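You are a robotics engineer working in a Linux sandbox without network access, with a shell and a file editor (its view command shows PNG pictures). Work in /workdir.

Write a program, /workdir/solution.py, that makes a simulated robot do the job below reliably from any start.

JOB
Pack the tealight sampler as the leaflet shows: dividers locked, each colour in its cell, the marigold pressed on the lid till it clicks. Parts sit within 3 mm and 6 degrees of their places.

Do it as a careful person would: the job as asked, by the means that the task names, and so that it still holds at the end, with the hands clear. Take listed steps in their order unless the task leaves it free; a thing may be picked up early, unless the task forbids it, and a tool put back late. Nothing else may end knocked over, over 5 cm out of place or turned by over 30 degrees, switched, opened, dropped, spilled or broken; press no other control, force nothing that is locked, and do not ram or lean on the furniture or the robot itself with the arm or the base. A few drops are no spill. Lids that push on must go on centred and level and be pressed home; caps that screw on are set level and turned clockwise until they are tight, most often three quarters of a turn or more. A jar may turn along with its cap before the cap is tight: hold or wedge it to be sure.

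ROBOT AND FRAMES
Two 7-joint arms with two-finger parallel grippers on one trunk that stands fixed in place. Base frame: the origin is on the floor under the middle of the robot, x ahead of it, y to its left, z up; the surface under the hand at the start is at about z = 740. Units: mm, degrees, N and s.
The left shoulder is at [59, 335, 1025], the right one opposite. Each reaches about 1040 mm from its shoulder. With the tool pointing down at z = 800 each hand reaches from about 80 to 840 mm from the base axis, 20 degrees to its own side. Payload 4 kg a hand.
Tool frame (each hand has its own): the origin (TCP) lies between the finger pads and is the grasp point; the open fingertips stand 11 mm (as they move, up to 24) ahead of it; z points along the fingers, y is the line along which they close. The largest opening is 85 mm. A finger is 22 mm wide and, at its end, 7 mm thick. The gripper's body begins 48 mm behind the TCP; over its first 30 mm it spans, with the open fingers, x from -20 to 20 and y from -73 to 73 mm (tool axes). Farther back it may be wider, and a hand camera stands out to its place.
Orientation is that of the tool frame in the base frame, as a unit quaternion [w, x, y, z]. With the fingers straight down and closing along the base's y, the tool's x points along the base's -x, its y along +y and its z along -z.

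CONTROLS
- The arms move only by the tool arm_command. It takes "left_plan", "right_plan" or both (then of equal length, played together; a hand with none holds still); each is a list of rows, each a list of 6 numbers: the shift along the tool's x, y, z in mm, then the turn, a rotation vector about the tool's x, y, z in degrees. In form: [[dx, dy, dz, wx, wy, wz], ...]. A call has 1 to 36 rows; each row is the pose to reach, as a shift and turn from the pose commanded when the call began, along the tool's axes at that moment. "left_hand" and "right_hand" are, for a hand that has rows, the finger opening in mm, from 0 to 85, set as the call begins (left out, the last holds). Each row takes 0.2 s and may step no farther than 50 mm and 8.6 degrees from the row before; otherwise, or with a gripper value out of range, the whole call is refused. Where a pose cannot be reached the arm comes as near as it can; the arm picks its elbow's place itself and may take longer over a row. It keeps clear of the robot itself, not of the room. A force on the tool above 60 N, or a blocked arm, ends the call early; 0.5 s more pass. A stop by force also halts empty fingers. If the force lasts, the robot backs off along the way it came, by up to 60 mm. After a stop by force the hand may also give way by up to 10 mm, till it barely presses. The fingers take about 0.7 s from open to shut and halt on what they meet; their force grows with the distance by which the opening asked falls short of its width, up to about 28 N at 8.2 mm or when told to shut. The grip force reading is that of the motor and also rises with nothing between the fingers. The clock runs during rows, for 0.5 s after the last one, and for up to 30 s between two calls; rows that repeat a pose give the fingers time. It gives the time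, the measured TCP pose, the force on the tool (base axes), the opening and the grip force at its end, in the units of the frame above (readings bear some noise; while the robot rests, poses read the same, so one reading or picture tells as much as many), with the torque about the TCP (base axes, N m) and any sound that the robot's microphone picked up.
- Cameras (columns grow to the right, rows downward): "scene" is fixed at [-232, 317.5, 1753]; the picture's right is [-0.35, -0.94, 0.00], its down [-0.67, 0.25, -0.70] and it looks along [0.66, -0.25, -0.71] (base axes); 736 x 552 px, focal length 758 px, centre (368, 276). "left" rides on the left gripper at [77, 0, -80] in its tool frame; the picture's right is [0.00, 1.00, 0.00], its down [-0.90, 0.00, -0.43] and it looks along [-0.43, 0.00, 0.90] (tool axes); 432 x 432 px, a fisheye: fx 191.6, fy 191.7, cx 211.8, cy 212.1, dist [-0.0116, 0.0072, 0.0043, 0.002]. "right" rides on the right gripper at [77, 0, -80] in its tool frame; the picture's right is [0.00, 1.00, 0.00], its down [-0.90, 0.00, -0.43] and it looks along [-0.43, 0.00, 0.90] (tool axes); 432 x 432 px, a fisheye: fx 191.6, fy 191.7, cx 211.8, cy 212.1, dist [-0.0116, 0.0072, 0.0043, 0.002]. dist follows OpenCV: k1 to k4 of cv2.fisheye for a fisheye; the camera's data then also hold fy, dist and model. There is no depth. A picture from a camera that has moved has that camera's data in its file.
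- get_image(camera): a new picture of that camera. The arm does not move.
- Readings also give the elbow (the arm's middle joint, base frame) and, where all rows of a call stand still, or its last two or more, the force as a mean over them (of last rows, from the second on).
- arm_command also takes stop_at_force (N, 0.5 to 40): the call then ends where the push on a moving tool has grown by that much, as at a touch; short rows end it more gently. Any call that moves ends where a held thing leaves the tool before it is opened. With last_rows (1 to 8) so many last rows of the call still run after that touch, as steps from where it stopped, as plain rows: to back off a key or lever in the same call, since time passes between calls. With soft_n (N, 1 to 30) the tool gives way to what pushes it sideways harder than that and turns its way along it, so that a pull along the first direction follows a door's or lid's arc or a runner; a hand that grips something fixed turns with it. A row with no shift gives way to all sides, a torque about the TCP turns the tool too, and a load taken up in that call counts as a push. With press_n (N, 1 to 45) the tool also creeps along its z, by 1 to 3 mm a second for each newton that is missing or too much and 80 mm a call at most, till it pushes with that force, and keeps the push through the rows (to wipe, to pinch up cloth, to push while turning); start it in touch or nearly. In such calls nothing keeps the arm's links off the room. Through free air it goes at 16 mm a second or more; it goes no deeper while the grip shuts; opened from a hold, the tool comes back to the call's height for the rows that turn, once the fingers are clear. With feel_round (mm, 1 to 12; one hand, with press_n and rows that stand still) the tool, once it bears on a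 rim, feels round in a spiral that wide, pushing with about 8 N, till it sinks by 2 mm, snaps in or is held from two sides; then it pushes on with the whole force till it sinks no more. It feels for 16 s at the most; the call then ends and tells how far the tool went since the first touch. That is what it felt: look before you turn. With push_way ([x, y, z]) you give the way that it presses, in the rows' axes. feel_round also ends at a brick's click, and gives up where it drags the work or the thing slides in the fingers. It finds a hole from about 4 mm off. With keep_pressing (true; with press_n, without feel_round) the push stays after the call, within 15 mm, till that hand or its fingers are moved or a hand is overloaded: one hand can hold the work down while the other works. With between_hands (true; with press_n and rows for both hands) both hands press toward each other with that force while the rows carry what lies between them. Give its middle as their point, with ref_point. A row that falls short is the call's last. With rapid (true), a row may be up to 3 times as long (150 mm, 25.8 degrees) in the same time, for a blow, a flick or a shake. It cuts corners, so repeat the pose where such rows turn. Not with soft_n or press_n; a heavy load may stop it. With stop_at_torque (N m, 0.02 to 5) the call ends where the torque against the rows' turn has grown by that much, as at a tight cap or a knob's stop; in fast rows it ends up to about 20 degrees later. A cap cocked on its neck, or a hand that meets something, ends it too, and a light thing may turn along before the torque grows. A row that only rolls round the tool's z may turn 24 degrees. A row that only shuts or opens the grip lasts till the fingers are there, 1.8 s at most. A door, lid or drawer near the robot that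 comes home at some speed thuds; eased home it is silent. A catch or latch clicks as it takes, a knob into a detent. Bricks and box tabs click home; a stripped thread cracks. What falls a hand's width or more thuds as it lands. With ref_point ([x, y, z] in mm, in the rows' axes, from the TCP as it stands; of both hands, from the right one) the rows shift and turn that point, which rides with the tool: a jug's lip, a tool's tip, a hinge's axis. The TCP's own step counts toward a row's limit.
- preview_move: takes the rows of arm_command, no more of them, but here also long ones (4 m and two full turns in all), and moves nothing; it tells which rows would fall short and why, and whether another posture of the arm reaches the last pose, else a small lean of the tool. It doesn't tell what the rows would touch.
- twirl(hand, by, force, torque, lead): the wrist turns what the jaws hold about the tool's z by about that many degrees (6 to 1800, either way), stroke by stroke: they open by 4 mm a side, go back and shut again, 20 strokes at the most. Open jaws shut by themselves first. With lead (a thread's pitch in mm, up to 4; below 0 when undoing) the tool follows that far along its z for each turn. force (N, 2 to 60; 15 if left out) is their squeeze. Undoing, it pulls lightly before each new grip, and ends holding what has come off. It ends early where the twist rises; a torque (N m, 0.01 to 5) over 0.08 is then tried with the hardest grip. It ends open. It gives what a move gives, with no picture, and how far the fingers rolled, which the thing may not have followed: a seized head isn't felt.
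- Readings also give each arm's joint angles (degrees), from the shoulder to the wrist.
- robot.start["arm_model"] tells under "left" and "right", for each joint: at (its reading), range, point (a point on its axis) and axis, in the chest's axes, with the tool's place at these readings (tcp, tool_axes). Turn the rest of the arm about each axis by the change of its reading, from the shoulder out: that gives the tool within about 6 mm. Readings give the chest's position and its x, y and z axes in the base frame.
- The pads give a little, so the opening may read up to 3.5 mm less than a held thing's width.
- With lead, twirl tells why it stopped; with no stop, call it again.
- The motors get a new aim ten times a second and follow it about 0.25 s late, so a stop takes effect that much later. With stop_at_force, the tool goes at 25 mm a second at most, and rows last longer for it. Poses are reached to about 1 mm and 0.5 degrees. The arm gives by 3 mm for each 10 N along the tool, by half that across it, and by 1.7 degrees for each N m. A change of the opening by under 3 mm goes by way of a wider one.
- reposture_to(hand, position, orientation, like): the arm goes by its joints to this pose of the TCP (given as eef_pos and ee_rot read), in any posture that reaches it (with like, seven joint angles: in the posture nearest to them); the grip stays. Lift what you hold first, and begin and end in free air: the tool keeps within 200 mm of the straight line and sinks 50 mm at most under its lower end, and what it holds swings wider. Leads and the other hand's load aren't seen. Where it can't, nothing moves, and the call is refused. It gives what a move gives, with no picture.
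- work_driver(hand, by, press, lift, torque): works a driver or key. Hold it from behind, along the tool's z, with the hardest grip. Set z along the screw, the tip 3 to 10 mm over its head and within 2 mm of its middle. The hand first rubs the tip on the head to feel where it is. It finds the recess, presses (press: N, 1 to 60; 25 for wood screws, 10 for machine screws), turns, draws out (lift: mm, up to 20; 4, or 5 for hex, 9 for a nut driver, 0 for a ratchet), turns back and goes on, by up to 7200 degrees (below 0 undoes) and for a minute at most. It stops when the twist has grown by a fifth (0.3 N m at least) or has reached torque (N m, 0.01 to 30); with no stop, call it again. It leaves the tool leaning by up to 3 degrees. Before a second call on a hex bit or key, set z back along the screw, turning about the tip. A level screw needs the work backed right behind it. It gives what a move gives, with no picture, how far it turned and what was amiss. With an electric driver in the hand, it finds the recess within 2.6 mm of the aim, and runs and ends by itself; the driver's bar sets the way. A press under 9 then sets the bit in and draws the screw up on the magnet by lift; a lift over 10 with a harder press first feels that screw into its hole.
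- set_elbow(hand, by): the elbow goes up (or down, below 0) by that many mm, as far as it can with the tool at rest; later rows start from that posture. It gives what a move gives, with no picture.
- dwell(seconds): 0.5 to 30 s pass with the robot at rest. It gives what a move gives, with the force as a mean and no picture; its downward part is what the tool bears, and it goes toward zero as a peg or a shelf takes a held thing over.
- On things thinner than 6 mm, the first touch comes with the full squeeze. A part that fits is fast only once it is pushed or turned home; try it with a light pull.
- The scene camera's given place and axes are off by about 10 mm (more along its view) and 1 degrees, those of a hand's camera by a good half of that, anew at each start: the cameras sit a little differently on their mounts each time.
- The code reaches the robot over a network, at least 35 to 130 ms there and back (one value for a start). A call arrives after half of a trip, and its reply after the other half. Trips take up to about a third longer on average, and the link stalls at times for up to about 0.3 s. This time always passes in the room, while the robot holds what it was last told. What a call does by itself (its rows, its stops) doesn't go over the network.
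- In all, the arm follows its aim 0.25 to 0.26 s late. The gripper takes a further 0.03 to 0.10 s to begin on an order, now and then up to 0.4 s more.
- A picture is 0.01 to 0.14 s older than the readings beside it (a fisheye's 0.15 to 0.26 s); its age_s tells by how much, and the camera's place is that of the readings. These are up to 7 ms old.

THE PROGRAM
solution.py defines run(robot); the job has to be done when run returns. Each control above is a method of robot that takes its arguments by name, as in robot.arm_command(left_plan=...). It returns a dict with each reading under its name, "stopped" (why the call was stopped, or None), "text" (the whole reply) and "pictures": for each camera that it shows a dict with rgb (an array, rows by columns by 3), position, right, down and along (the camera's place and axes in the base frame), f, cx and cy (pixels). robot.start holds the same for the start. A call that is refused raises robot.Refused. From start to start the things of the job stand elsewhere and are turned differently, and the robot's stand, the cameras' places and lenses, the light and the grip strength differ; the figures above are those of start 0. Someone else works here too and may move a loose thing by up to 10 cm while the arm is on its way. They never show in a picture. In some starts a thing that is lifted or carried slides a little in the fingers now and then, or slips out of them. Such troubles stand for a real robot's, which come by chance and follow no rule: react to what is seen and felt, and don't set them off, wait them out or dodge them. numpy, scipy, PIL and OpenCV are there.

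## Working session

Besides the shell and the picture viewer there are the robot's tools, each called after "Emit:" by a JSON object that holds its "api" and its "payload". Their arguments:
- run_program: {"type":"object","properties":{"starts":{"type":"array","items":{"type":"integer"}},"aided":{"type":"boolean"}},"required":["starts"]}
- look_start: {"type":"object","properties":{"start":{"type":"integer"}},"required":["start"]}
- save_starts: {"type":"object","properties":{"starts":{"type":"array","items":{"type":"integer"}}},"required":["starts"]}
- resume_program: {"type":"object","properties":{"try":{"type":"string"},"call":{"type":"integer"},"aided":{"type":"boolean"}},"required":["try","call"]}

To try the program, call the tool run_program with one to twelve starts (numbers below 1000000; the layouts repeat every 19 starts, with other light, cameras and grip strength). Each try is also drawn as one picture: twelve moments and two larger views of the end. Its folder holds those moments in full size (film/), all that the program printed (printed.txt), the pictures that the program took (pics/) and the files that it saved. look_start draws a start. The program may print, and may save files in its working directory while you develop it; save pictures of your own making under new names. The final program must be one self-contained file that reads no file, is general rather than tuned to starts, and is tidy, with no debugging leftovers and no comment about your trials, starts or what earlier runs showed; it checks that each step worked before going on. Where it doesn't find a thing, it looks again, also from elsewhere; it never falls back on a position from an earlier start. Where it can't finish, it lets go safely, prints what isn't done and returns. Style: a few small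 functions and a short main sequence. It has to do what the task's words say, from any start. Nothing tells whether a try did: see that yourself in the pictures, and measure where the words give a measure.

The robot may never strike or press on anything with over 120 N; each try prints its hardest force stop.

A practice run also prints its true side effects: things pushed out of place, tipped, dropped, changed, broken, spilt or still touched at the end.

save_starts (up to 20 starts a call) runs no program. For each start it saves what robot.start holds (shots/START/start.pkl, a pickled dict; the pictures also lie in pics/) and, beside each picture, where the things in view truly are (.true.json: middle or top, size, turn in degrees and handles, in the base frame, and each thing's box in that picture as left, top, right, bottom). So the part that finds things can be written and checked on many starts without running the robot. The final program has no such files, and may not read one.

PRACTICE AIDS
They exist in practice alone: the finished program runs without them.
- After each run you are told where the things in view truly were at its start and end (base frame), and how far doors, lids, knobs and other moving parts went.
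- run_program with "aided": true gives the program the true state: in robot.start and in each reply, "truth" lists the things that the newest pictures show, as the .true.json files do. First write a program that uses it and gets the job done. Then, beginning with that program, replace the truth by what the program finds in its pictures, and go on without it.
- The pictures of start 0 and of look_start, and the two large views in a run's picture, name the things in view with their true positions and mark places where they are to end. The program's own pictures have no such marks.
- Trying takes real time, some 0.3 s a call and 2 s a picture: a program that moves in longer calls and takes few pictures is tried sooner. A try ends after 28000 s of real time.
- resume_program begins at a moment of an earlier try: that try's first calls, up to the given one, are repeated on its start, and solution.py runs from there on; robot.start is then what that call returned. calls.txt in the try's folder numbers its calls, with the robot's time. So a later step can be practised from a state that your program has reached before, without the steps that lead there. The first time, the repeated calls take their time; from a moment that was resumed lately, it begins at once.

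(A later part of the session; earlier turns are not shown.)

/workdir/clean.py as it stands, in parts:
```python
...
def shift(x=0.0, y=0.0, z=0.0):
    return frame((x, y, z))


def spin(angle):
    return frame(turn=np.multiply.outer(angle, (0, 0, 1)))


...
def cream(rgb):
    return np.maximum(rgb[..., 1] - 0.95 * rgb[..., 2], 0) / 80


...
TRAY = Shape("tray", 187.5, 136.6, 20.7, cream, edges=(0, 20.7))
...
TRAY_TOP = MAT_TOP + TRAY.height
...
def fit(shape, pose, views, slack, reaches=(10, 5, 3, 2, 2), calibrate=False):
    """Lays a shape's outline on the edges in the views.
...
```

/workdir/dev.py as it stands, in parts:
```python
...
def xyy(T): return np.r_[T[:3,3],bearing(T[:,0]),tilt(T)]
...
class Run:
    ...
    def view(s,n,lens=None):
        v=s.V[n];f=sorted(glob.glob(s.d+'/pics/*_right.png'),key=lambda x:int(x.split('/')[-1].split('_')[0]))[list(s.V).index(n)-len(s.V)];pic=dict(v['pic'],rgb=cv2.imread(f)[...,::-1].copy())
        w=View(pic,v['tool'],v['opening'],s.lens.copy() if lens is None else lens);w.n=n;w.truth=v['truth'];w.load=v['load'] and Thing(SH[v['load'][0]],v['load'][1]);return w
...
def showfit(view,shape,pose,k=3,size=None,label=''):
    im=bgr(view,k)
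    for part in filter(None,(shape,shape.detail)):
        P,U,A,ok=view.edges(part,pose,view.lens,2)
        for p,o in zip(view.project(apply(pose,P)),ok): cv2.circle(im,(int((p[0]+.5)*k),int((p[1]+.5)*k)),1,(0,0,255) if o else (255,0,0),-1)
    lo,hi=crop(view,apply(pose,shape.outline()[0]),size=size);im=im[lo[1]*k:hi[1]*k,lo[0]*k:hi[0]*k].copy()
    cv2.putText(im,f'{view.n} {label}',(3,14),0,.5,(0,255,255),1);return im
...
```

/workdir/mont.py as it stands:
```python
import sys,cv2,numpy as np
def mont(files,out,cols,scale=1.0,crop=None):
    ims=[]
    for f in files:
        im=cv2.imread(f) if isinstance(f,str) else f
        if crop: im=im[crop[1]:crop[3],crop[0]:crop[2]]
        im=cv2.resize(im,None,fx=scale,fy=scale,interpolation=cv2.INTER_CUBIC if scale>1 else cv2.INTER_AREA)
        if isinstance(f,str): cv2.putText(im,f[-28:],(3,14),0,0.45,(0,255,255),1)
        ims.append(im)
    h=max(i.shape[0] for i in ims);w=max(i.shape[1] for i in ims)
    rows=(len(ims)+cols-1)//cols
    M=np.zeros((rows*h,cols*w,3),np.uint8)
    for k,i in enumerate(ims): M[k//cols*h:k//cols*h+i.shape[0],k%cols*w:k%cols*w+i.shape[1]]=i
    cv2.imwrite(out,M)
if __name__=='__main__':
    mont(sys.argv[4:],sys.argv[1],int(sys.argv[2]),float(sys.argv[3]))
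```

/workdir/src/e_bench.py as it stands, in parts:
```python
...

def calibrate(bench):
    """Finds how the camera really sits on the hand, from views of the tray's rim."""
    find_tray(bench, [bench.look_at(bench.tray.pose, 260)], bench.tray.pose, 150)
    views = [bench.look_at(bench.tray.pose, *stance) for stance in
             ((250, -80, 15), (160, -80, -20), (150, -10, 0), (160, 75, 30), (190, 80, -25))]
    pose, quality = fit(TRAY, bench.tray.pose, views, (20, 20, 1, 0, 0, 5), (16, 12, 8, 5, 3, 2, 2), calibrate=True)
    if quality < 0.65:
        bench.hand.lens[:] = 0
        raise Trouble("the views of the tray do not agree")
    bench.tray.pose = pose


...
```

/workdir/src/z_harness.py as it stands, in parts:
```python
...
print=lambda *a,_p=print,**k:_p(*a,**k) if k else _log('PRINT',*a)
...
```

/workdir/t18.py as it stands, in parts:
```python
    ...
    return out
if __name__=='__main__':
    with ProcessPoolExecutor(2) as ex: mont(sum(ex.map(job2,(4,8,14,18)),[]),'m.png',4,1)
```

View /workdir/m.png

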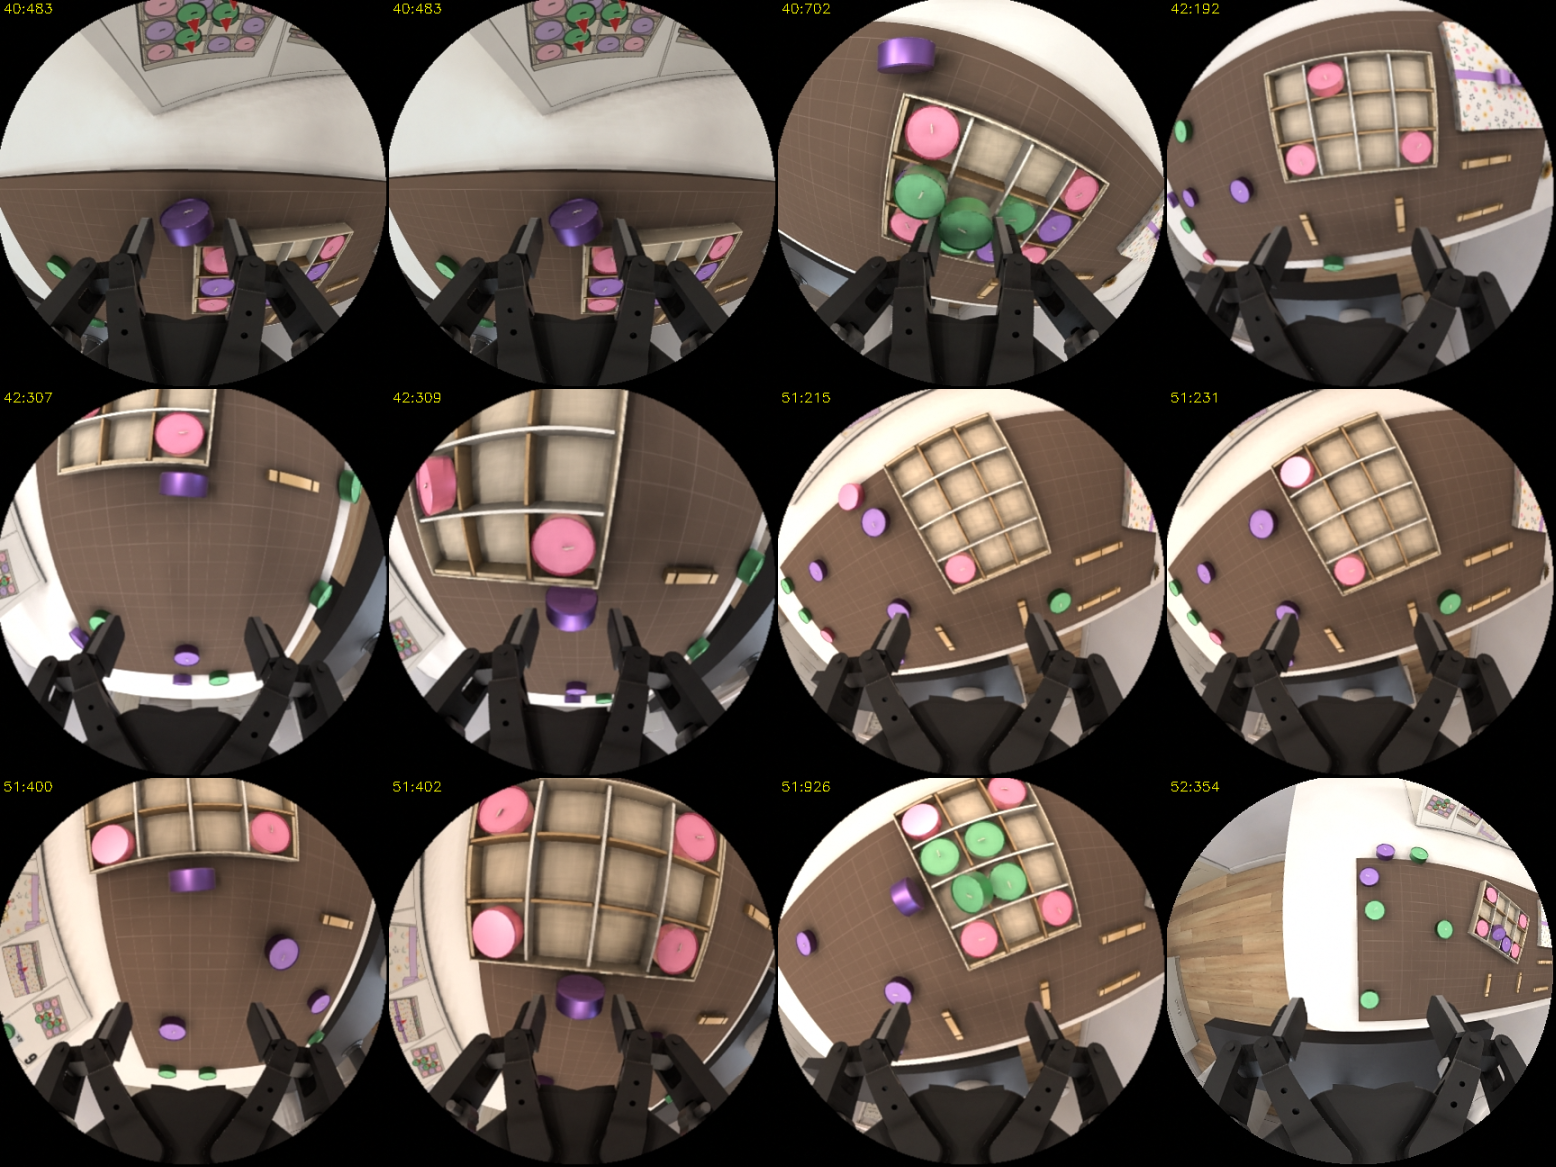

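```bash
cd /workdir; sed -n '/STEP lock_divider short/,/STEP fill_cell/p' runs/029_start40/log.txt | grep -a "sway 2.5\|STEP\|TROUBLE\|touch 3\|fit measure \|still" | cut -c1-135 | head -32; python3 - <<'E'
from dev import *
R=Run('029_start57');f=[f for f in R.fits if f['who']=='calibrate'][2]
T=shift(803,-79,TRAY_TOP)@spin(136);ims=[]
for n in f['views']:
    v=R.view(n,np.zeros(7));ims.append(showfit(v,TRAY,T,k=2,size=(260,260)))
g=np.repeat((cream(v.rgb).clip(0,1)*255).astype(np.uint8)[...,None],3,2);ims.append(cv2.resize(g,(520,520)))
mont(ims,'m.png',3,1)
R=Run('029_start40')
for n in (96,120,126,189): 
    n=min(k for k in R.V if k>=n);print(n,[(t['name'][0],t['centre'],t['yaw'],t['tilt']) for t in R.V[n]['truth'] if ('divider' in t['name'] or 'tray' in t['name']) and t['centre'][0]>400])
E
```

```text
  65  156 STEP lock_divider short divider
  67  161   fit measure short q1.00 [ 319 -623  768    0    0] d [1.  1.3 0.2] vs true [0.1 0.1 0. ] yaw 0.2 tilt 0 
  70  168   touch 3 left 0.6  err [-0.  -1.  -0.6  0.  -0.  -0.1] gap 15.9 q [ -3 113  10  34  37]
  74  173   fit still_there tray q1.00 [ 454 -452  769   91    0] d [-0.2 -0.4 -0. ] vs true [0.6 0.3 0.8] yaw 0.0 tilt 0 
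  76  181   sway 2.5 left -0.2 err [-0.1 -0.1  0.2 -0.2 -0.   0.5] gap 2.0
  82  192 STEP lock_divider short divider
  85  197   fit measure short q1.00 [ 319 -665  768    0    0] d [0.8 1.4 0. ] vs true [-0.1  0.1  0. ] yaw 0.0 tilt 0 
  88  204   touch 3 left -0.9  err [-0.7 -1.7  0.9  0.1 -0.2 -0.2] gap 14.9 q [ -5 110   6  32  47]
  92  209   fit still_there tray q1.00 [ 454 -452  769   91    0] d [-0.7 -0.4 -0. ] vs true [-0.3 -0.5  0.8] yaw -0.2 tilt 0 
  94  216   sway 2.5 left 7.6 err [ 0.2 -0.6 -7.6  0.3 -0.1 -0.1] gap 2.1
 100  227 STEP lock_divider short divider
 102  231   fit measure short q1.00 [ 319 -707  768    0    0] d [1.4 1.4 0.1] vs true [0.4 0.2 0. ] yaw 0.1 tilt 0 
 105  237   touch 3 left -0.6  err [-0.2  1.   0.6  0.2 -0.1  0.1] gap 14.4 q [ -4 103   5  37  52]
 109  243   fit still_there tray q1.00 [ 455 -456  769   90    0] d [-0.4 -0.6 -0.1] vs true [-0.1 -0.   0.8] yaw 0.3 tilt 0 
 111  250   sway 2.5 left 7.2 err [ 0.2  0.5 -7.2  0.  -0.   0.2] gap 2.1
 134  300 TROUBLE the short divider does not sit in its slot [-13  34  -2 114   3  32  10]
 173  393   touch 3 left -1.7  err [0.2 0.5 1.7 0.2 0.1 0. ] gap 15.3 q [ 22 109 -19  41  33]
 178  399   fit still_there tray q1.00 [ 454 -458  769   90    0] d [-2.8 -0.5 -0.2] vs true [-0.1  0.2  0.8] yaw 0.3 tilt 0 
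 180  406   sway 2.5 left 9.6 err [ 0.2 -1.3 -9.6  0.3  0.2  0.2] gap 2.1
 202  454 TROUBLE the short divider does not sit in its slot [ -6  34   8 113  -9  33  21]
 242  544   touch 3 left 1.5  err [ 1.9  1.4 -1.5 -0.2  0.4 -0.1] gap 14.7 q [ 20 115 -21  33  34]
 247  549   fit still_there tray q1.00 [ 455 -457  769   90    0] d [-0.2 -0.8 -0. ] vs true [ 0.2 -0.   0.8] yaw -0.1 tilt 0 
 249  556   sway 2.5 left 1.6 err [-0.4 -0.1 -1.6  0.1 -0.3  0.2] gap 2.1
 257  568 STEP fill_cell 0
98 [('s', [455.0, -456.0, 758.0], -90.0, 0), ('l', [477.0, -456.0, 759.0], -90.0, 1), ('l', [432.0, -455.0, 759.0], -90.0, 0), ('s', [455.0, -456.0, 759.0], -1.0, 0), ('s', [454.0, -500.0, 765.0], 1.0, 11)]
120 [('s', [454.0, -454.0, 758.0], -90.0, 0), ('l', [476.0, -455.0, 759.0], -90.0, 0), ('l', [431.0, -455.0, 759.0], -90.0, 0), ('s', [454.0, -455.0, 759.0], 0.0, 2), ('s', [454.0, -500.0, 759.0], 0.0, 0), ('s', [453.0, -411.0, 765.0], 4.0, 7)]
126 [('s', [454.0, -455.0, 758.0], -90.0, 0), ('l', [476.0, -455.0, 759.0], -90.0, 0), ('l', [431.0, -455.0, 759.0], -90.0, 0), ('s', [453.0, -455.0, 759.0], 1.0, 1), ('s', [454.0, -500.0, 759.0], 0.0, 0), ('s', [453.0, -411.0, 765.0], 4.0, 6)]
189 [('s', [455.0, -457.0, 758.0], -90.0, 0), ('l', [477.0, -458.0, 759.0], -90.0, 0), ('l', [432.0, -457.0, 759.0], -90.0, 0), ('s', [454.0, -457.0, 759.0], -1.0, 0), ('s', [454.0, -502.0, 759.0], -1.0, 0), ('s', [455.0, -409.0, 767.0], 1.0, 0)]
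```

View /workdir/m.png

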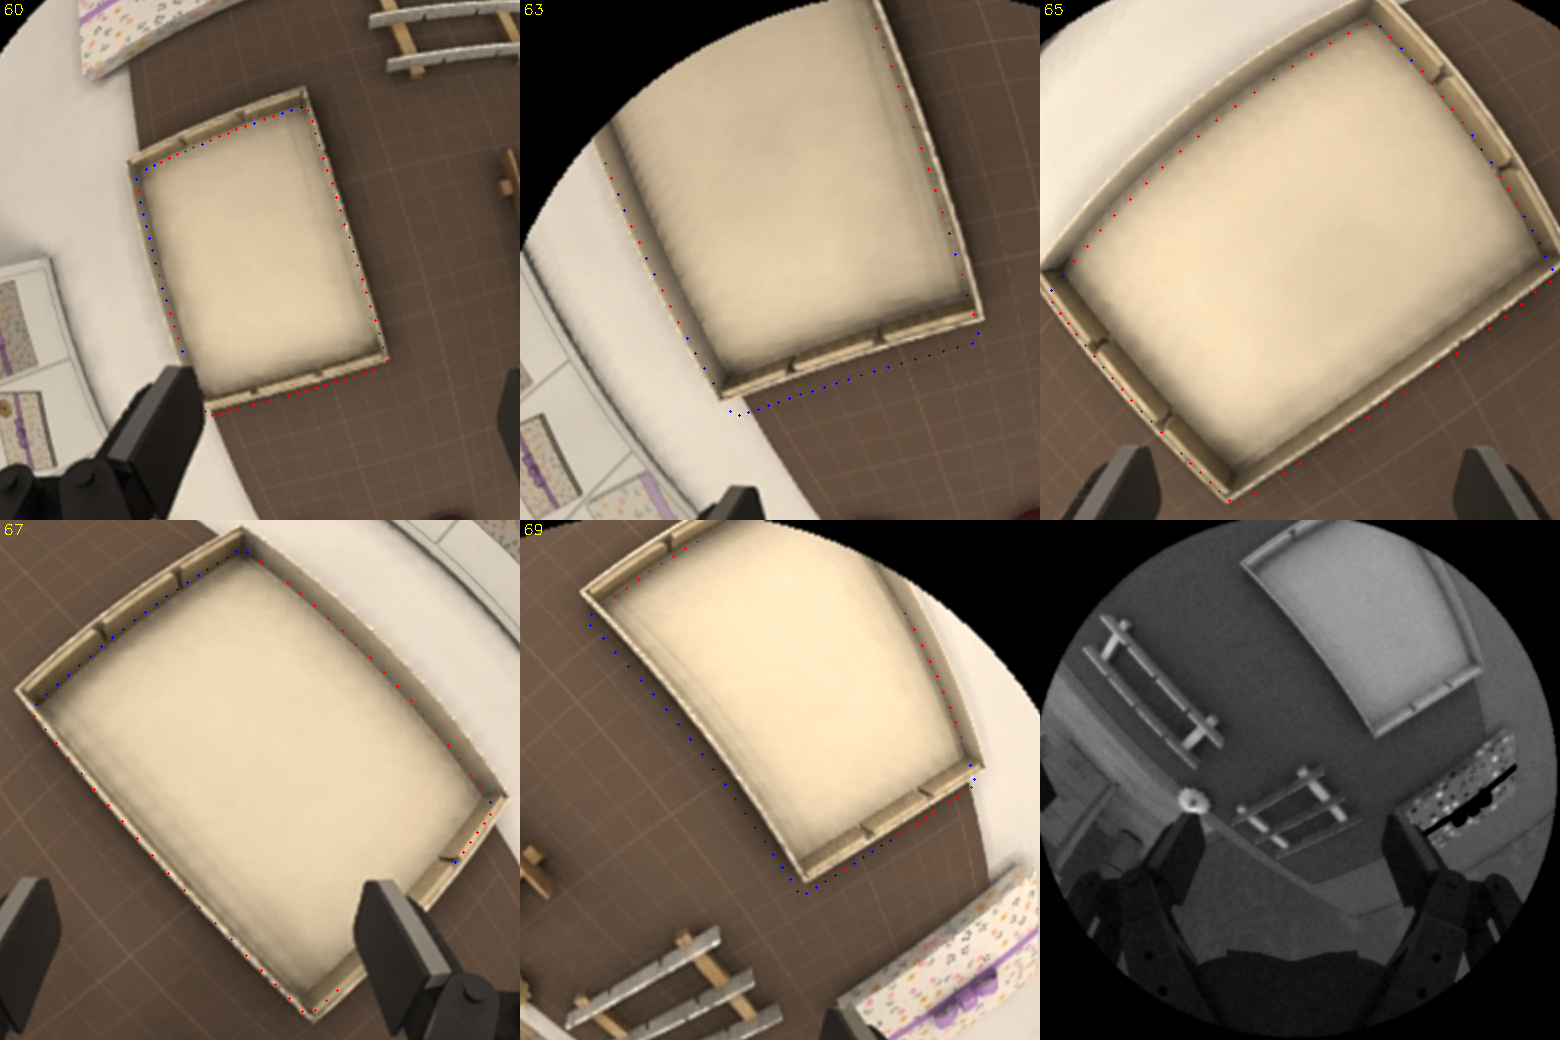

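```bash
cd /workdir; cat > t20.py <<'E'
from dev import *
from concurrent.futures import ProcessPoolExecutor
def cream2(rgb): return np.maximum(rgb[...,1]-0.95*rgb[...,2],0).clip(0,None)**0.5/9
def job(a):
    run,k=a;R=Run(run);F=[f for f in R.fits if f['who']=='calibrate'];f=F[k];out=run[-2:]+' was %.2f'%f['q']
    for name in sys.argv[1:]:
        lens=np.zeros(7);views=[R.view(n,lens) for n in f['views']];t=time.time()
        if name=='again':
            T=f['pose']
            for _ in range(3): T,q=fit(TRAY,T,views,(20,20,1,0,0,5),(16,12,8,5,3,2,2),calibrate=True)
        if name=='z':
            res=[]
            for z in (-8,0,8):
                lens[:]=0;lens[2]=z;T,q=fit(TRAY,f['pose'],views,(20,20,1,0,0,5),(16,12,8,5,3,2,2),calibrate=True);res.append((q,T,lens.copy()))
            q,T,lens=max(res,key=lambda r:r[0])
        if name=='light':
            T,q=fit(replace(TRAY,tone=light),f['pose'],views,(20,20,1,0,0,5),(16,12,8,5),calibrate=True)
            T,q=fit(TRAY,T,views,(20,20,1,0,0,5),(5,3,2,2),calibrate=True)
        if name=='sqrt':
            T,q=fit(replace(TRAY,tone=cream2),f['pose'],views,(20,20,1,0,0,5),(16,12,8,5,3,2,2),calibrate=True)
        out+=f' | {name} {q:.2f} {xyy(T)[:3].round()} {lens[:3].round()}'
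    return out
if __name__=='__main__':
    with ProcessPoolExecutor(2) as ex:
        for s in ex.map(job,[('029_start57',k) for k in (1,2,3)]+[('028_start%d'%n,-1) for n in (45,46,50,55)]): print(s)
E
OMP_NUM_THREADS=1 python3 t20.py again z light sqrt
```

```text
57 was 0.32 | again 0.92 [803. -80. 769.] [ 1.  7. 14.] | z 0.93 [803. -80. 769.] [ 1.  7. 14.] | light 0.47 [804. -81. 756.] [-1.  4. 19.] | sqrt 0.66 [803. -81. 768.] [-1.  5. 11.]
57 was 0.45 | again 0.91 [803. -80. 770.] [ 0.  7. 13.] | z 0.93 [803. -80. 770.] [ 0.  7. 14.] | light 0.48 [803. -81. 756.] [-1.  4. 18.] | sqrt 0.70 [803. -81. 768.] [-1.  4. 12.]
57 was 0.37 | again 0.94 [803. -80. 769.] [ 1.  7. 13.] | z 0.94 [803. -80. 769.] [ 1.  7. 13.] | light 0.45 [804. -81. 756.] [-1.  4. 18.] | sqrt 0.46 [804. -81. 768.] [-2.  5. 10.]
45 was 0.96 | again 0.97 [694.  35. 769.] [ 1. -6.  8.] | z 0.96 [694.  35. 769.] [ 1. -6.  9.] | light 0.97 [694.  35. 769.] [ 1. -6.  8.] | sqrt 0.95 [694.  35. 770.] [ 1. -6.  8.]
46 was 0.97 | again 0.98 [713.  64. 769.] [-3.  3. -9.] | z 0.97 [713.  64. 769.] [-3.  3. -9.] | light 0.98 [713.  64. 769.] [ -3.   3. -10.] | sqrt 0.97 [713.  64. 769.] [-3.  3. -9.]
50 was 0.99 | again 1.00 [ 514. -357.  769.] [-1.  1. -4.] | z 1.00 [ 514. -357.  769.] [-1.  1. -4.] | light 1.00 [ 514. -357.  769.] [-1.  1. -4.] | sqrt 1.00 [ 514. -357.  769.] [-1.  1. -4.]
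55 was 1.00 | again 1.00 [743. -72. 769.] [  2.  -3. -11.] | z 1.00 [743. -72. 769.] [  2.  -3. -10.] | light 1.00 [743. -72. 769.] [  2.  -3. -11.] | sqrt 1.00 [743. -72. 769.] [  2.  -3. -10.]
```

```bash
cd /workdir; ls; wc -l src/*; cat src/a_base.py src/b_shapes.py
```

```text
__pycache__
acc.py
build.sh
cal0.py
clean.py
col.py
core0.py
dev.py
drops.py
e1.py
ed.py
exp1.py
exp2.py
exp3.py
exp4.py
layouts.pkl
lib0.py
m.png
meas.py
mont.py
p.py
pics
pm.py
runs
shots
show.py
sm.sh
solution.py
src
src_v1
start0
t1.py
t10.py
t11.py
t12.py
t13.py
t14.py
t15.py
t16.py
t17.py
t18.py
t19.py
t2.py
t20.py
t3.py
t4.py
t5.py
t6.py
t7.py
t8.py
t9.py
v
vw.py
x1.py
x2.py
x3.py
x4.py
x5.py
x6.py
x7.py
   77 src/a_base.py
  131 src/b_shapes.py
  164 src/c_vision.py
  163 src/d_arm.py
  368 src/e_bench.py
  423 src/f_steps.py
   82 src/z_harness.py
 1408 total
"""Packs the tealight sampler with the right arm, finding all things with its hand camera.

Poses are 4x4 matrices in the base frame (mm, degrees). A thing's pose is that of the middle of
its top face, with x along its length and z up.
"""
from contextlib import suppress
from dataclasses import dataclass, replace
from typing import Callable

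import cv2
import numpy as np
from numpy.linalg import inv, norm
from scipy import ndimage
from scipy.spatial.transform import Rotation

TABLE_TOP, MAT_TOP = 740.0, 748.0


class Trouble(Exception):
    """A step did not work out."""


# ---------------------------------------------------------------- poses

def frame(position=(0, 0, 0), turn=(0, 0, 0)):
    """Pose(s) from a position and a rotation vector."""
    position, turn = np.broadcast_arrays(np.asarray(position, float), np.asarray(turn, float))
    pose = np.tile(np.eye(4), position.shape[:-1] + (1, 1))
    pose[..., :3, :3] = Rotation.from_rotvec(turn.copy(), degrees=True).as_matrix()
    pose[..., :3, 3] = position
    return pose


def shift(x=0.0, y=0.0, z=0.0):
    return frame((x, y, z))


def spin(angle):
    return frame(turn=np.multiply.outer(angle, (0, 0, 1)))


def pitch(angle):
    return frame(turn=np.multiply.outer(angle, (0, 1, 0)))


def roll(angle):
    return frame(turn=np.multiply.outer(angle, (1, 0, 0)))


def apply(pose, points):
    return points @ np.swapaxes(pose[..., :3, :3], -1, -2) + pose[..., None, :3, 3]


def as_row(pose):
    return np.r_[pose[:3, 3], Rotation.from_matrix(pose[:3, :3]).as_rotvec(degrees=True)]


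def bearing(vector):
    return np.degrees(np.arctan2(vector[..., 1], vector[..., 0]))


def tilt(pose):
    return np.degrees(np.arccos(min(pose[2, 2], 1.0)))


def apart(a, b):
    return norm(a[:2, 3] - b[:2, 3])


def close_by(a, b, distance, angle):
    row = as_row(inv(a) @ b)
    return norm(row[:3]) < distance and norm(row[3:]) < angle


def level(pose, height=None):
    return shift(*pose[:2, 3], pose[2, 3] if height is None else height) @ spin(bearing(pose[:, 0]))


# ---------------------------------------------------------------- the things of the job

def light(rgb):
    return rgb.mean(-1) / 255


def dark(rgb):
    return -light(rgb)


def blue(rgb):
    return rgb[..., 2] / 255


def white(rgb):
    return (rgb[..., 2] - 0.7 * rgb[..., 0]) / 130


def kraft(rgb):
    return (rgb[..., 0] - rgb[..., 2]) / 160


def cream(rgb):
    return np.maximum(rgb[..., 1] - 0.95 * rgb[..., 2], 0) / 80


def hue(angle, floor=0.0):
    """A tone that grows with the strength of one hue, whatever the exposure."""
    axes = spin(angle)[:2, :2]

    def tone(rgb):
        colour = np.log((rgb[..., ::2] + 10) / (rgb[..., 1:2] + 10)) @ axes
        return np.clip(colour[..., 0] - 1.3 * np.abs(colour[..., 1]) - floor, 0, 0.7)
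    return tone


@dataclass(frozen=True)
class Shape:
    """An upright box or disc whose tone is higher than that around it."""
    name: str
    length: float
    width: float
    height: float
    tone: Callable
    disc: bool = False
    edges: tuple = (0,)  # depths under the top face at which a side that faces the camera shows edges
    detail: "Shape" = None  # a further outline that lies in the same frame
    near_side: bool = False  # only the side that faces the camera shows an edge

    def outline(self):
        """Points round the top face and their outward normals."""
        if self.disc:
            normals = spin(np.arange(0, 360, 7.5))[:, :3, 0]
            return normals * self.length / 2, normals
        half = np.array([self.length, self.width, 0]) / 2
        counts = (35, 5, 35, 5) if self.height and self.width < 20 else (20, 20, 20, 20)
        normals = np.repeat([[0, 1, 0], [1, 0, 0], [0, -1, 0], [-1, 0, 0]], counts, axis=0)
        along = np.concatenate([np.linspace(-1, 1, count) for count in counts])[:, None] * np.abs(normals[:, [1, 0, 2]])
        return normals * half + along * np.maximum(half - 4, 0), normals

    def outside(self, points):
        """How far points, given in the thing's own frame, lie beyond its outline."""
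        if self.disc:
            return np.hypot(points[..., 0], points[..., 1]) - self.length / 2
        return np.maximum(np.abs(points[..., 0]) - self.length / 2,
                          np.abs(points[..., 1]) - self.width / 2)


MAT = Shape("mat", 780, 358, 8, dark)
LEAFLET = Shape("leaflet's foot", 420, 5, 0, dark)
TRAY = Shape("tray", 187.5, 136.6, 20.7, cream, edges=(0, 20.7))
RIBBON = Shape("ribbon", 193.6, 12, 0, hue(56))
LID = Shape("lid", 193.6, 142.6, 15, light, edges=(0, 15), detail=RIBBON)
LONG = Shape("long divider", 182.4, 2, 16, kraft, edges=(0, 16))
SHORT = Shape("short divider", 131.4, 2, 16, white, edges=(0, 16))
WAX = Shape("wax", 37.5, 37.5, 15, light, disc=True, near_side=True)
ROSE, LAVENDER, MINT = TEALIGHTS = [
    Shape(f"{name} tealight", 38.4, 38.4, 15, hue(angle), disc=True, edges=(15,), detail=WAX)
    for name, angle in (("rose", 10), ("lavender", 56), ("mint", -138))]
MARIGOLD = Shape("marigold", 42, 42, 7, kraft, disc=True)
BLOOM = replace(MARIGOLD, tone=hue(-70, 0.3))
BOW = Shape("bow", 70, 22, 18, light)
WALL = Shape("tray's wall", 187.5, 2, 20.7, light)

# A divider on its side has its top edge towards +y; TOPPLED is its frame in that of the standing one.
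LYING = {shape: replace(shape, name=f"fallen {shape.name}", width=16, height=2, edges=(0,))
         for shape in (LONG, SHORT)}
TOPPLED = shift(z=-8) @ roll(90) @ shift(z=1)
NOTCHES = {LONG: [(x, 5, 0) for x in (-45, 0, 45)], SHORT: [(x, -5, 0) for x in (-22.5, 22.5)]}
RACKS = {SHORT: (Shape("rack", 96, 110, 9, light), (-42, 0, 42)),
         LONG: (Shape("rack", 140, 64, 9, light), (-20, 20))}

# Places of the things' top faces in the tray's frame, as the leaflet shows them.
TRAY_TOP = MAT_TOP + TRAY.height
FLOOR = -18.0
SLOTS = {LONG: [shift(0, y, FLOOR + 16) for y in (22.5, -22.5)],
         SHORT: [shift(x, 0, FLOOR + 16) @ spin(90) for x in (0, -45, 45)]}
PATTERN = ((ROSE, LAVENDER, MINT, ROSE),
           (LAVENDER, MINT, MINT, LAVENDER),
           (ROSE, MINT, LAVENDER, ROSE))
CELLS = [(colour, shift(x, y, FLOOR + 15)) for y, row in zip((45, 0, -45), PATTERN)
         for x, colour in zip((-67.5, -22.5, 22.5, 67.5), row)]
SIDES = [shift(y=y) for y in (-67.3, 67.3)] + [shift(x) @ spin(90) for x in (-92.7, 92.7)]
LID_PLACE = shift(z=1.5)
STUD = np.array([62.0, 38.5, 0.0])


@dataclass(eq=False)
class Thing:
    shape: Shape
    pose: np.ndarray

    def outside(self, points):
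        return self.shape.outside(apply(inv(self.pose), points))

    def beside(self, pose):
        return self.outside(pose[None, :3, 3])[0]

    def distance(self, points):
        """How far points lie beside the thing or above it."""
        local = apply(inv(self.pose), points)
        return np.maximum(self.shape.outside(local), local[..., 2])

    def middle(self):
        return self.pose @ shift(z=-self.shape.height / 2)

    def corners(self):
        top = self.shape.outline()[0]
        return apply(self.pose, np.vstack([top, top - (0, 0, self.shape.height)]))
```

```bash
cd /workdir; cat src/c_vision.py
```

```text
# ---------------------------------------------------------------- pictures

CAMERA = np.array([77.0, 0.0, -80.0])
LENS_SLACK = np.array([6, 6, 6, 1, 1, 1, 1.0])


def fingertip(opening):
    """How far the fingertips stand ahead of the TCP."""
    return np.interp(opening, (0, 20, 38, 60, 85), (23.9, 24.3, 22.8, 18.9, 11.1))


class View:
    """A picture of the hand camera. lens corrects its place, its axes and its focal length."""

    def __init__(self, picture, tool, opening, lens, load=None):
        self.picture, self.tool, self.opening, self.lens, self.load = picture, tool, opening, lens, load
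        self.eye = (tool @ shift(*CAMERA))[:3, 3]
        self.axes = np.array([picture["right"], picture["down"], picture["along"]], float)
        self.rgb = picture["rgb"].astype(np.float32)

    def project(self, points, lens=None):
        lens, pic = self.lens if lens is None else lens, self.picture
        ray = ((points - self.eye) @ self.axes.T - lens[:3]) @ frame(turn=lens[3:6])[:3, :3]
        aside = np.hypot(ray[..., 0], ray[..., 1]) + 1e-9
        angle = np.arctan2(aside, ray[..., 2])
        radius = angle * np.polyval(np.r_[pic["dist"][::-1], 1], angle ** 2) * (1 + lens[6] / 100)
        return ray[..., :2] * (radius / aside)[..., None] * (pic["f"], pic["fy"]) + (pic["cx"], pic["cy"])

    def sees(self, points):
        """Which points are in the picture and not behind the gripper or its load."""
        eye = CAMERA + self.lens[:3] @ self.axes @ self.tool[:3, :3]
        ray = apply(inv(self.tool), points) - eye
        seen = norm(self.project(points) - (self.picture["cx"], self.picture["cy"]), axis=-1) < 205
        for face in (13, -13):
            share = (face - eye[0]) / np.minimum(ray[..., 0], -1e-6)
            y, z = eye[1] + share * ray[..., 1], eye[2] + share * ray[..., 2]
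            beside = (np.abs(y) > self.opening / 2 - 2) & (z < fingertip(self.opening) + 3)
            seen &= (share > 1) | ~(beside | (z < -36))
        if self.load:
            eye, ray = apply(inv(self.load.pose), eye[None])[0], ray @ self.load.pose[:3, :3]
            for depth in (0, self.load.shape.height):
                share = -(eye[2] + depth) / np.minimum(ray[..., 2:], -1e-6)
                seen &= self.load.shape.outside(eye + share * ray) > 4
        return seen

    def sample(self, pixels):
        pixels = pixels.astype(np.float32)
        rgb = cv2.remap(self.rgb, pixels[..., 0], pixels[..., 1], cv2.INTER_CUBIC)
        return np.maximum(rgb, 0)

    def edges(self, shape, pose, lens, reach):
        """Outline points that should show, and the edge found across each, within reach px."""
        points, normals = shape.outline()
        facing = ((apply(inv(pose), self.eye[None]) - points) * normals).sum(1) > 0
        layers = points - np.multiply.outer(shape.edges, facing[:, None] * (0, 0, 1))
        keep = self.sees(apply(pose, layers[0])) & (facing | (not shape.near_side))
        points, normals = layers[0, keep], normals[keep]
        if not keep.any():
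            return points, np.zeros((0, 2)), np.zeros((0, 2)), np.zeros(0, bool)
        pixels = self.project(apply(pose, layers[:, keep]), lens)
        along = self.project(apply(pose, points + np.cross((0, 0, 1), normals)), lens) - pixels[0]
        across = along[:, ::-1] * (-1, 1) / norm(along, axis=1, keepdims=True)
        steps = np.arange(-reach - 1, reach + 1.01, 0.125)
        profile = np.mean([shape.tone(self.sample(layer[:, None] + across[:, None] * steps[:, None]))
                           for layer in pixels], axis=0)
        drop = -8 * ndimage.gaussian_filter1d(profile, 5, axis=1, order=1, mode="nearest")[:, 8:-8]
        best = (drop * (1 - 0.5 * (steps[8:-8] / reach) ** 2)).argmax(1)
        return points, pixels[0] + across * steps[8 + best, None], across, drop.max(1) > 0.02


def fit(shape, pose, views, slack, reaches=(10, 5, 3, 2, 2), calibrate=False):
    """Lays a shape's outline on the edges in the views.

    slack tells how far the pose may be off, along and about its own axes.
    Gives the pose and the share of the outline that met an edge.
    """
    sigma, lens = np.r_[slack, LENS_SLACK * calibrate], views[0].lens
    parts = [shape, shape.detail] if shape.detail else [shape]

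    def state(scaled):
        change = np.zeros(13)
        change[sigma > 0] = scaled * sigma[sigma > 0]
        return pose @ frame(change[:3], change[3:6]), lens + change[6:]

    def misses(scaled):
        moved, corrected = state(scaled)
        return np.concatenate([((view.project(apply(moved, points), corrected) - pixels) * across).sum(1)
                               for view, points, pixels, across, _ in matches])

    scaled = np.zeros(np.count_nonzero(sigma))
    unit = np.eye(len(scaled))
    for reach in reaches:
        matches = [(view, *view.edges(part, *state(scaled), reach)) for view in views for part in parts]
        found = np.concatenate([match[-1] for match in matches])
        if found.sum() < 10:
            return pose, 0.0
        for _ in range(3):
            miss = misses(scaled)
            slopes = np.array([misses(scaled + 0.01 * axis) - miss for axis in unit]) / 0.01
            weighted = slopes * found / (1 + (miss / max(reach / 4, 1)) ** 2)
            scaled -= np.linalg.solve(weighted @ slopes.T + unit, weighted @ miss + scaled)
    miss = np.abs(misses(scaled))
    moved, lens[:] = state(scaled)
    tolerance = np.concatenate([np.full(len(points), max(1, 200 / norm(view.eye - moved[:3, 3])))
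                                for view, points, *_ in matches])
    merit = found * np.clip(1.5 - miss / tolerance, 0, 1)
    shares = np.split(merit, np.cumsum([len(match[1]) for match in matches])[len(parts) - 1:-1:len(parts)])
    return moved, min(share.mean() for share in shares if len(share))


def best_fit(shape, poses, views, slack):
    return max((fit(shape, pose, views, slack) for pose in poses), key=lambda result: result[1])


def plan_view(views, grid, tone):
    """The tone at each point of a level grid, blended from the views that see it best."""
    total, weights = np.zeros(grid.shape[:2]), np.zeros(grid.shape[:2])
    for view in views:
        seen = ndimage.uniform_filter(view.sees(grid).astype(float), 9, mode="nearest")
        weight = np.maximum(2 * seen - 1, 0) ** 2 * (300 / norm(grid - view.eye, axis=-1)) ** 8
        total += weight * tone(view.sample(view.project(grid)))
        weights += weight
    seen = weights > 1e-9
    values = total / np.maximum(weights, 1e-9)
    return np.where(seen, values, np.median(values[seen]) if seen.any() else 0).astype(np.float32)


def stencil(shape, yaw, step, rows):
    """Weights that compare a shape, or parallel rows of it, with a band round it."""
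    count = int((np.hypot(shape.length, shape.width + np.ptp(rows)) / 2 + 20) / step)
    points = level_grid(np.eye(4), count * step, step) @ spin(yaw)[:3, :3]
    outside = np.min([shape.outside(points - (0, row, 0)) for row in rows], axis=0) / step
    inner = np.clip(0.5 - outside, 0, 1) * (outside > -12)
    band = np.clip(2.5 - np.abs(outside - 3), 0, 1)
    return (inner / inner.sum() - band / band.sum()).astype(np.float32)


def level_grid(middle, reach, step):
    steps = np.arange(-reach, reach + step / 2, step)
    return middle[:3, 3] + np.stack(np.broadcast_arrays(steps[:, None], steps[None], 0), -1)


def search(shape, views, middle, reach, allowed=None, count=1, rows=(0,)):
    """The best level matches of a shape round a place, as (contrast, pose), best first."""
    step = max(2, shape.width / 40, min(reach, shape.length) / 60, shape.disc * reach / 200)
    grid = level_grid(middle, reach + shape.length / 2, step)
    tone = plan_view(views, grid, shape.tone)
    yaws = [0] if shape.disc else np.arange(0, 180, 3)
    best, best_yaw = np.full(tone.shape, -1.0), np.zeros(tone.shape)
    for yaw in yaws:
        score = cv2.filter2D(tone, -1, stencil(shape, yaw, step, rows), borderType=cv2.BORDER_REPLICATE)
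        best_yaw[score > best] = yaw
        best = np.maximum(best, score)
    best[norm(grid - middle[:3, 3], axis=-1) > reach] = -1
    if allowed:
        best[~allowed(grid)] = -1
    matches = []
    for _ in range(count):
        peak = np.unravel_index(best.argmax(), best.shape)
        matches.append((best[peak], shift(*grid[peak]) @ spin(best_yaw[peak])))
        best[norm(grid - grid[peak], axis=-1) < 30] = -1
    return matches
```

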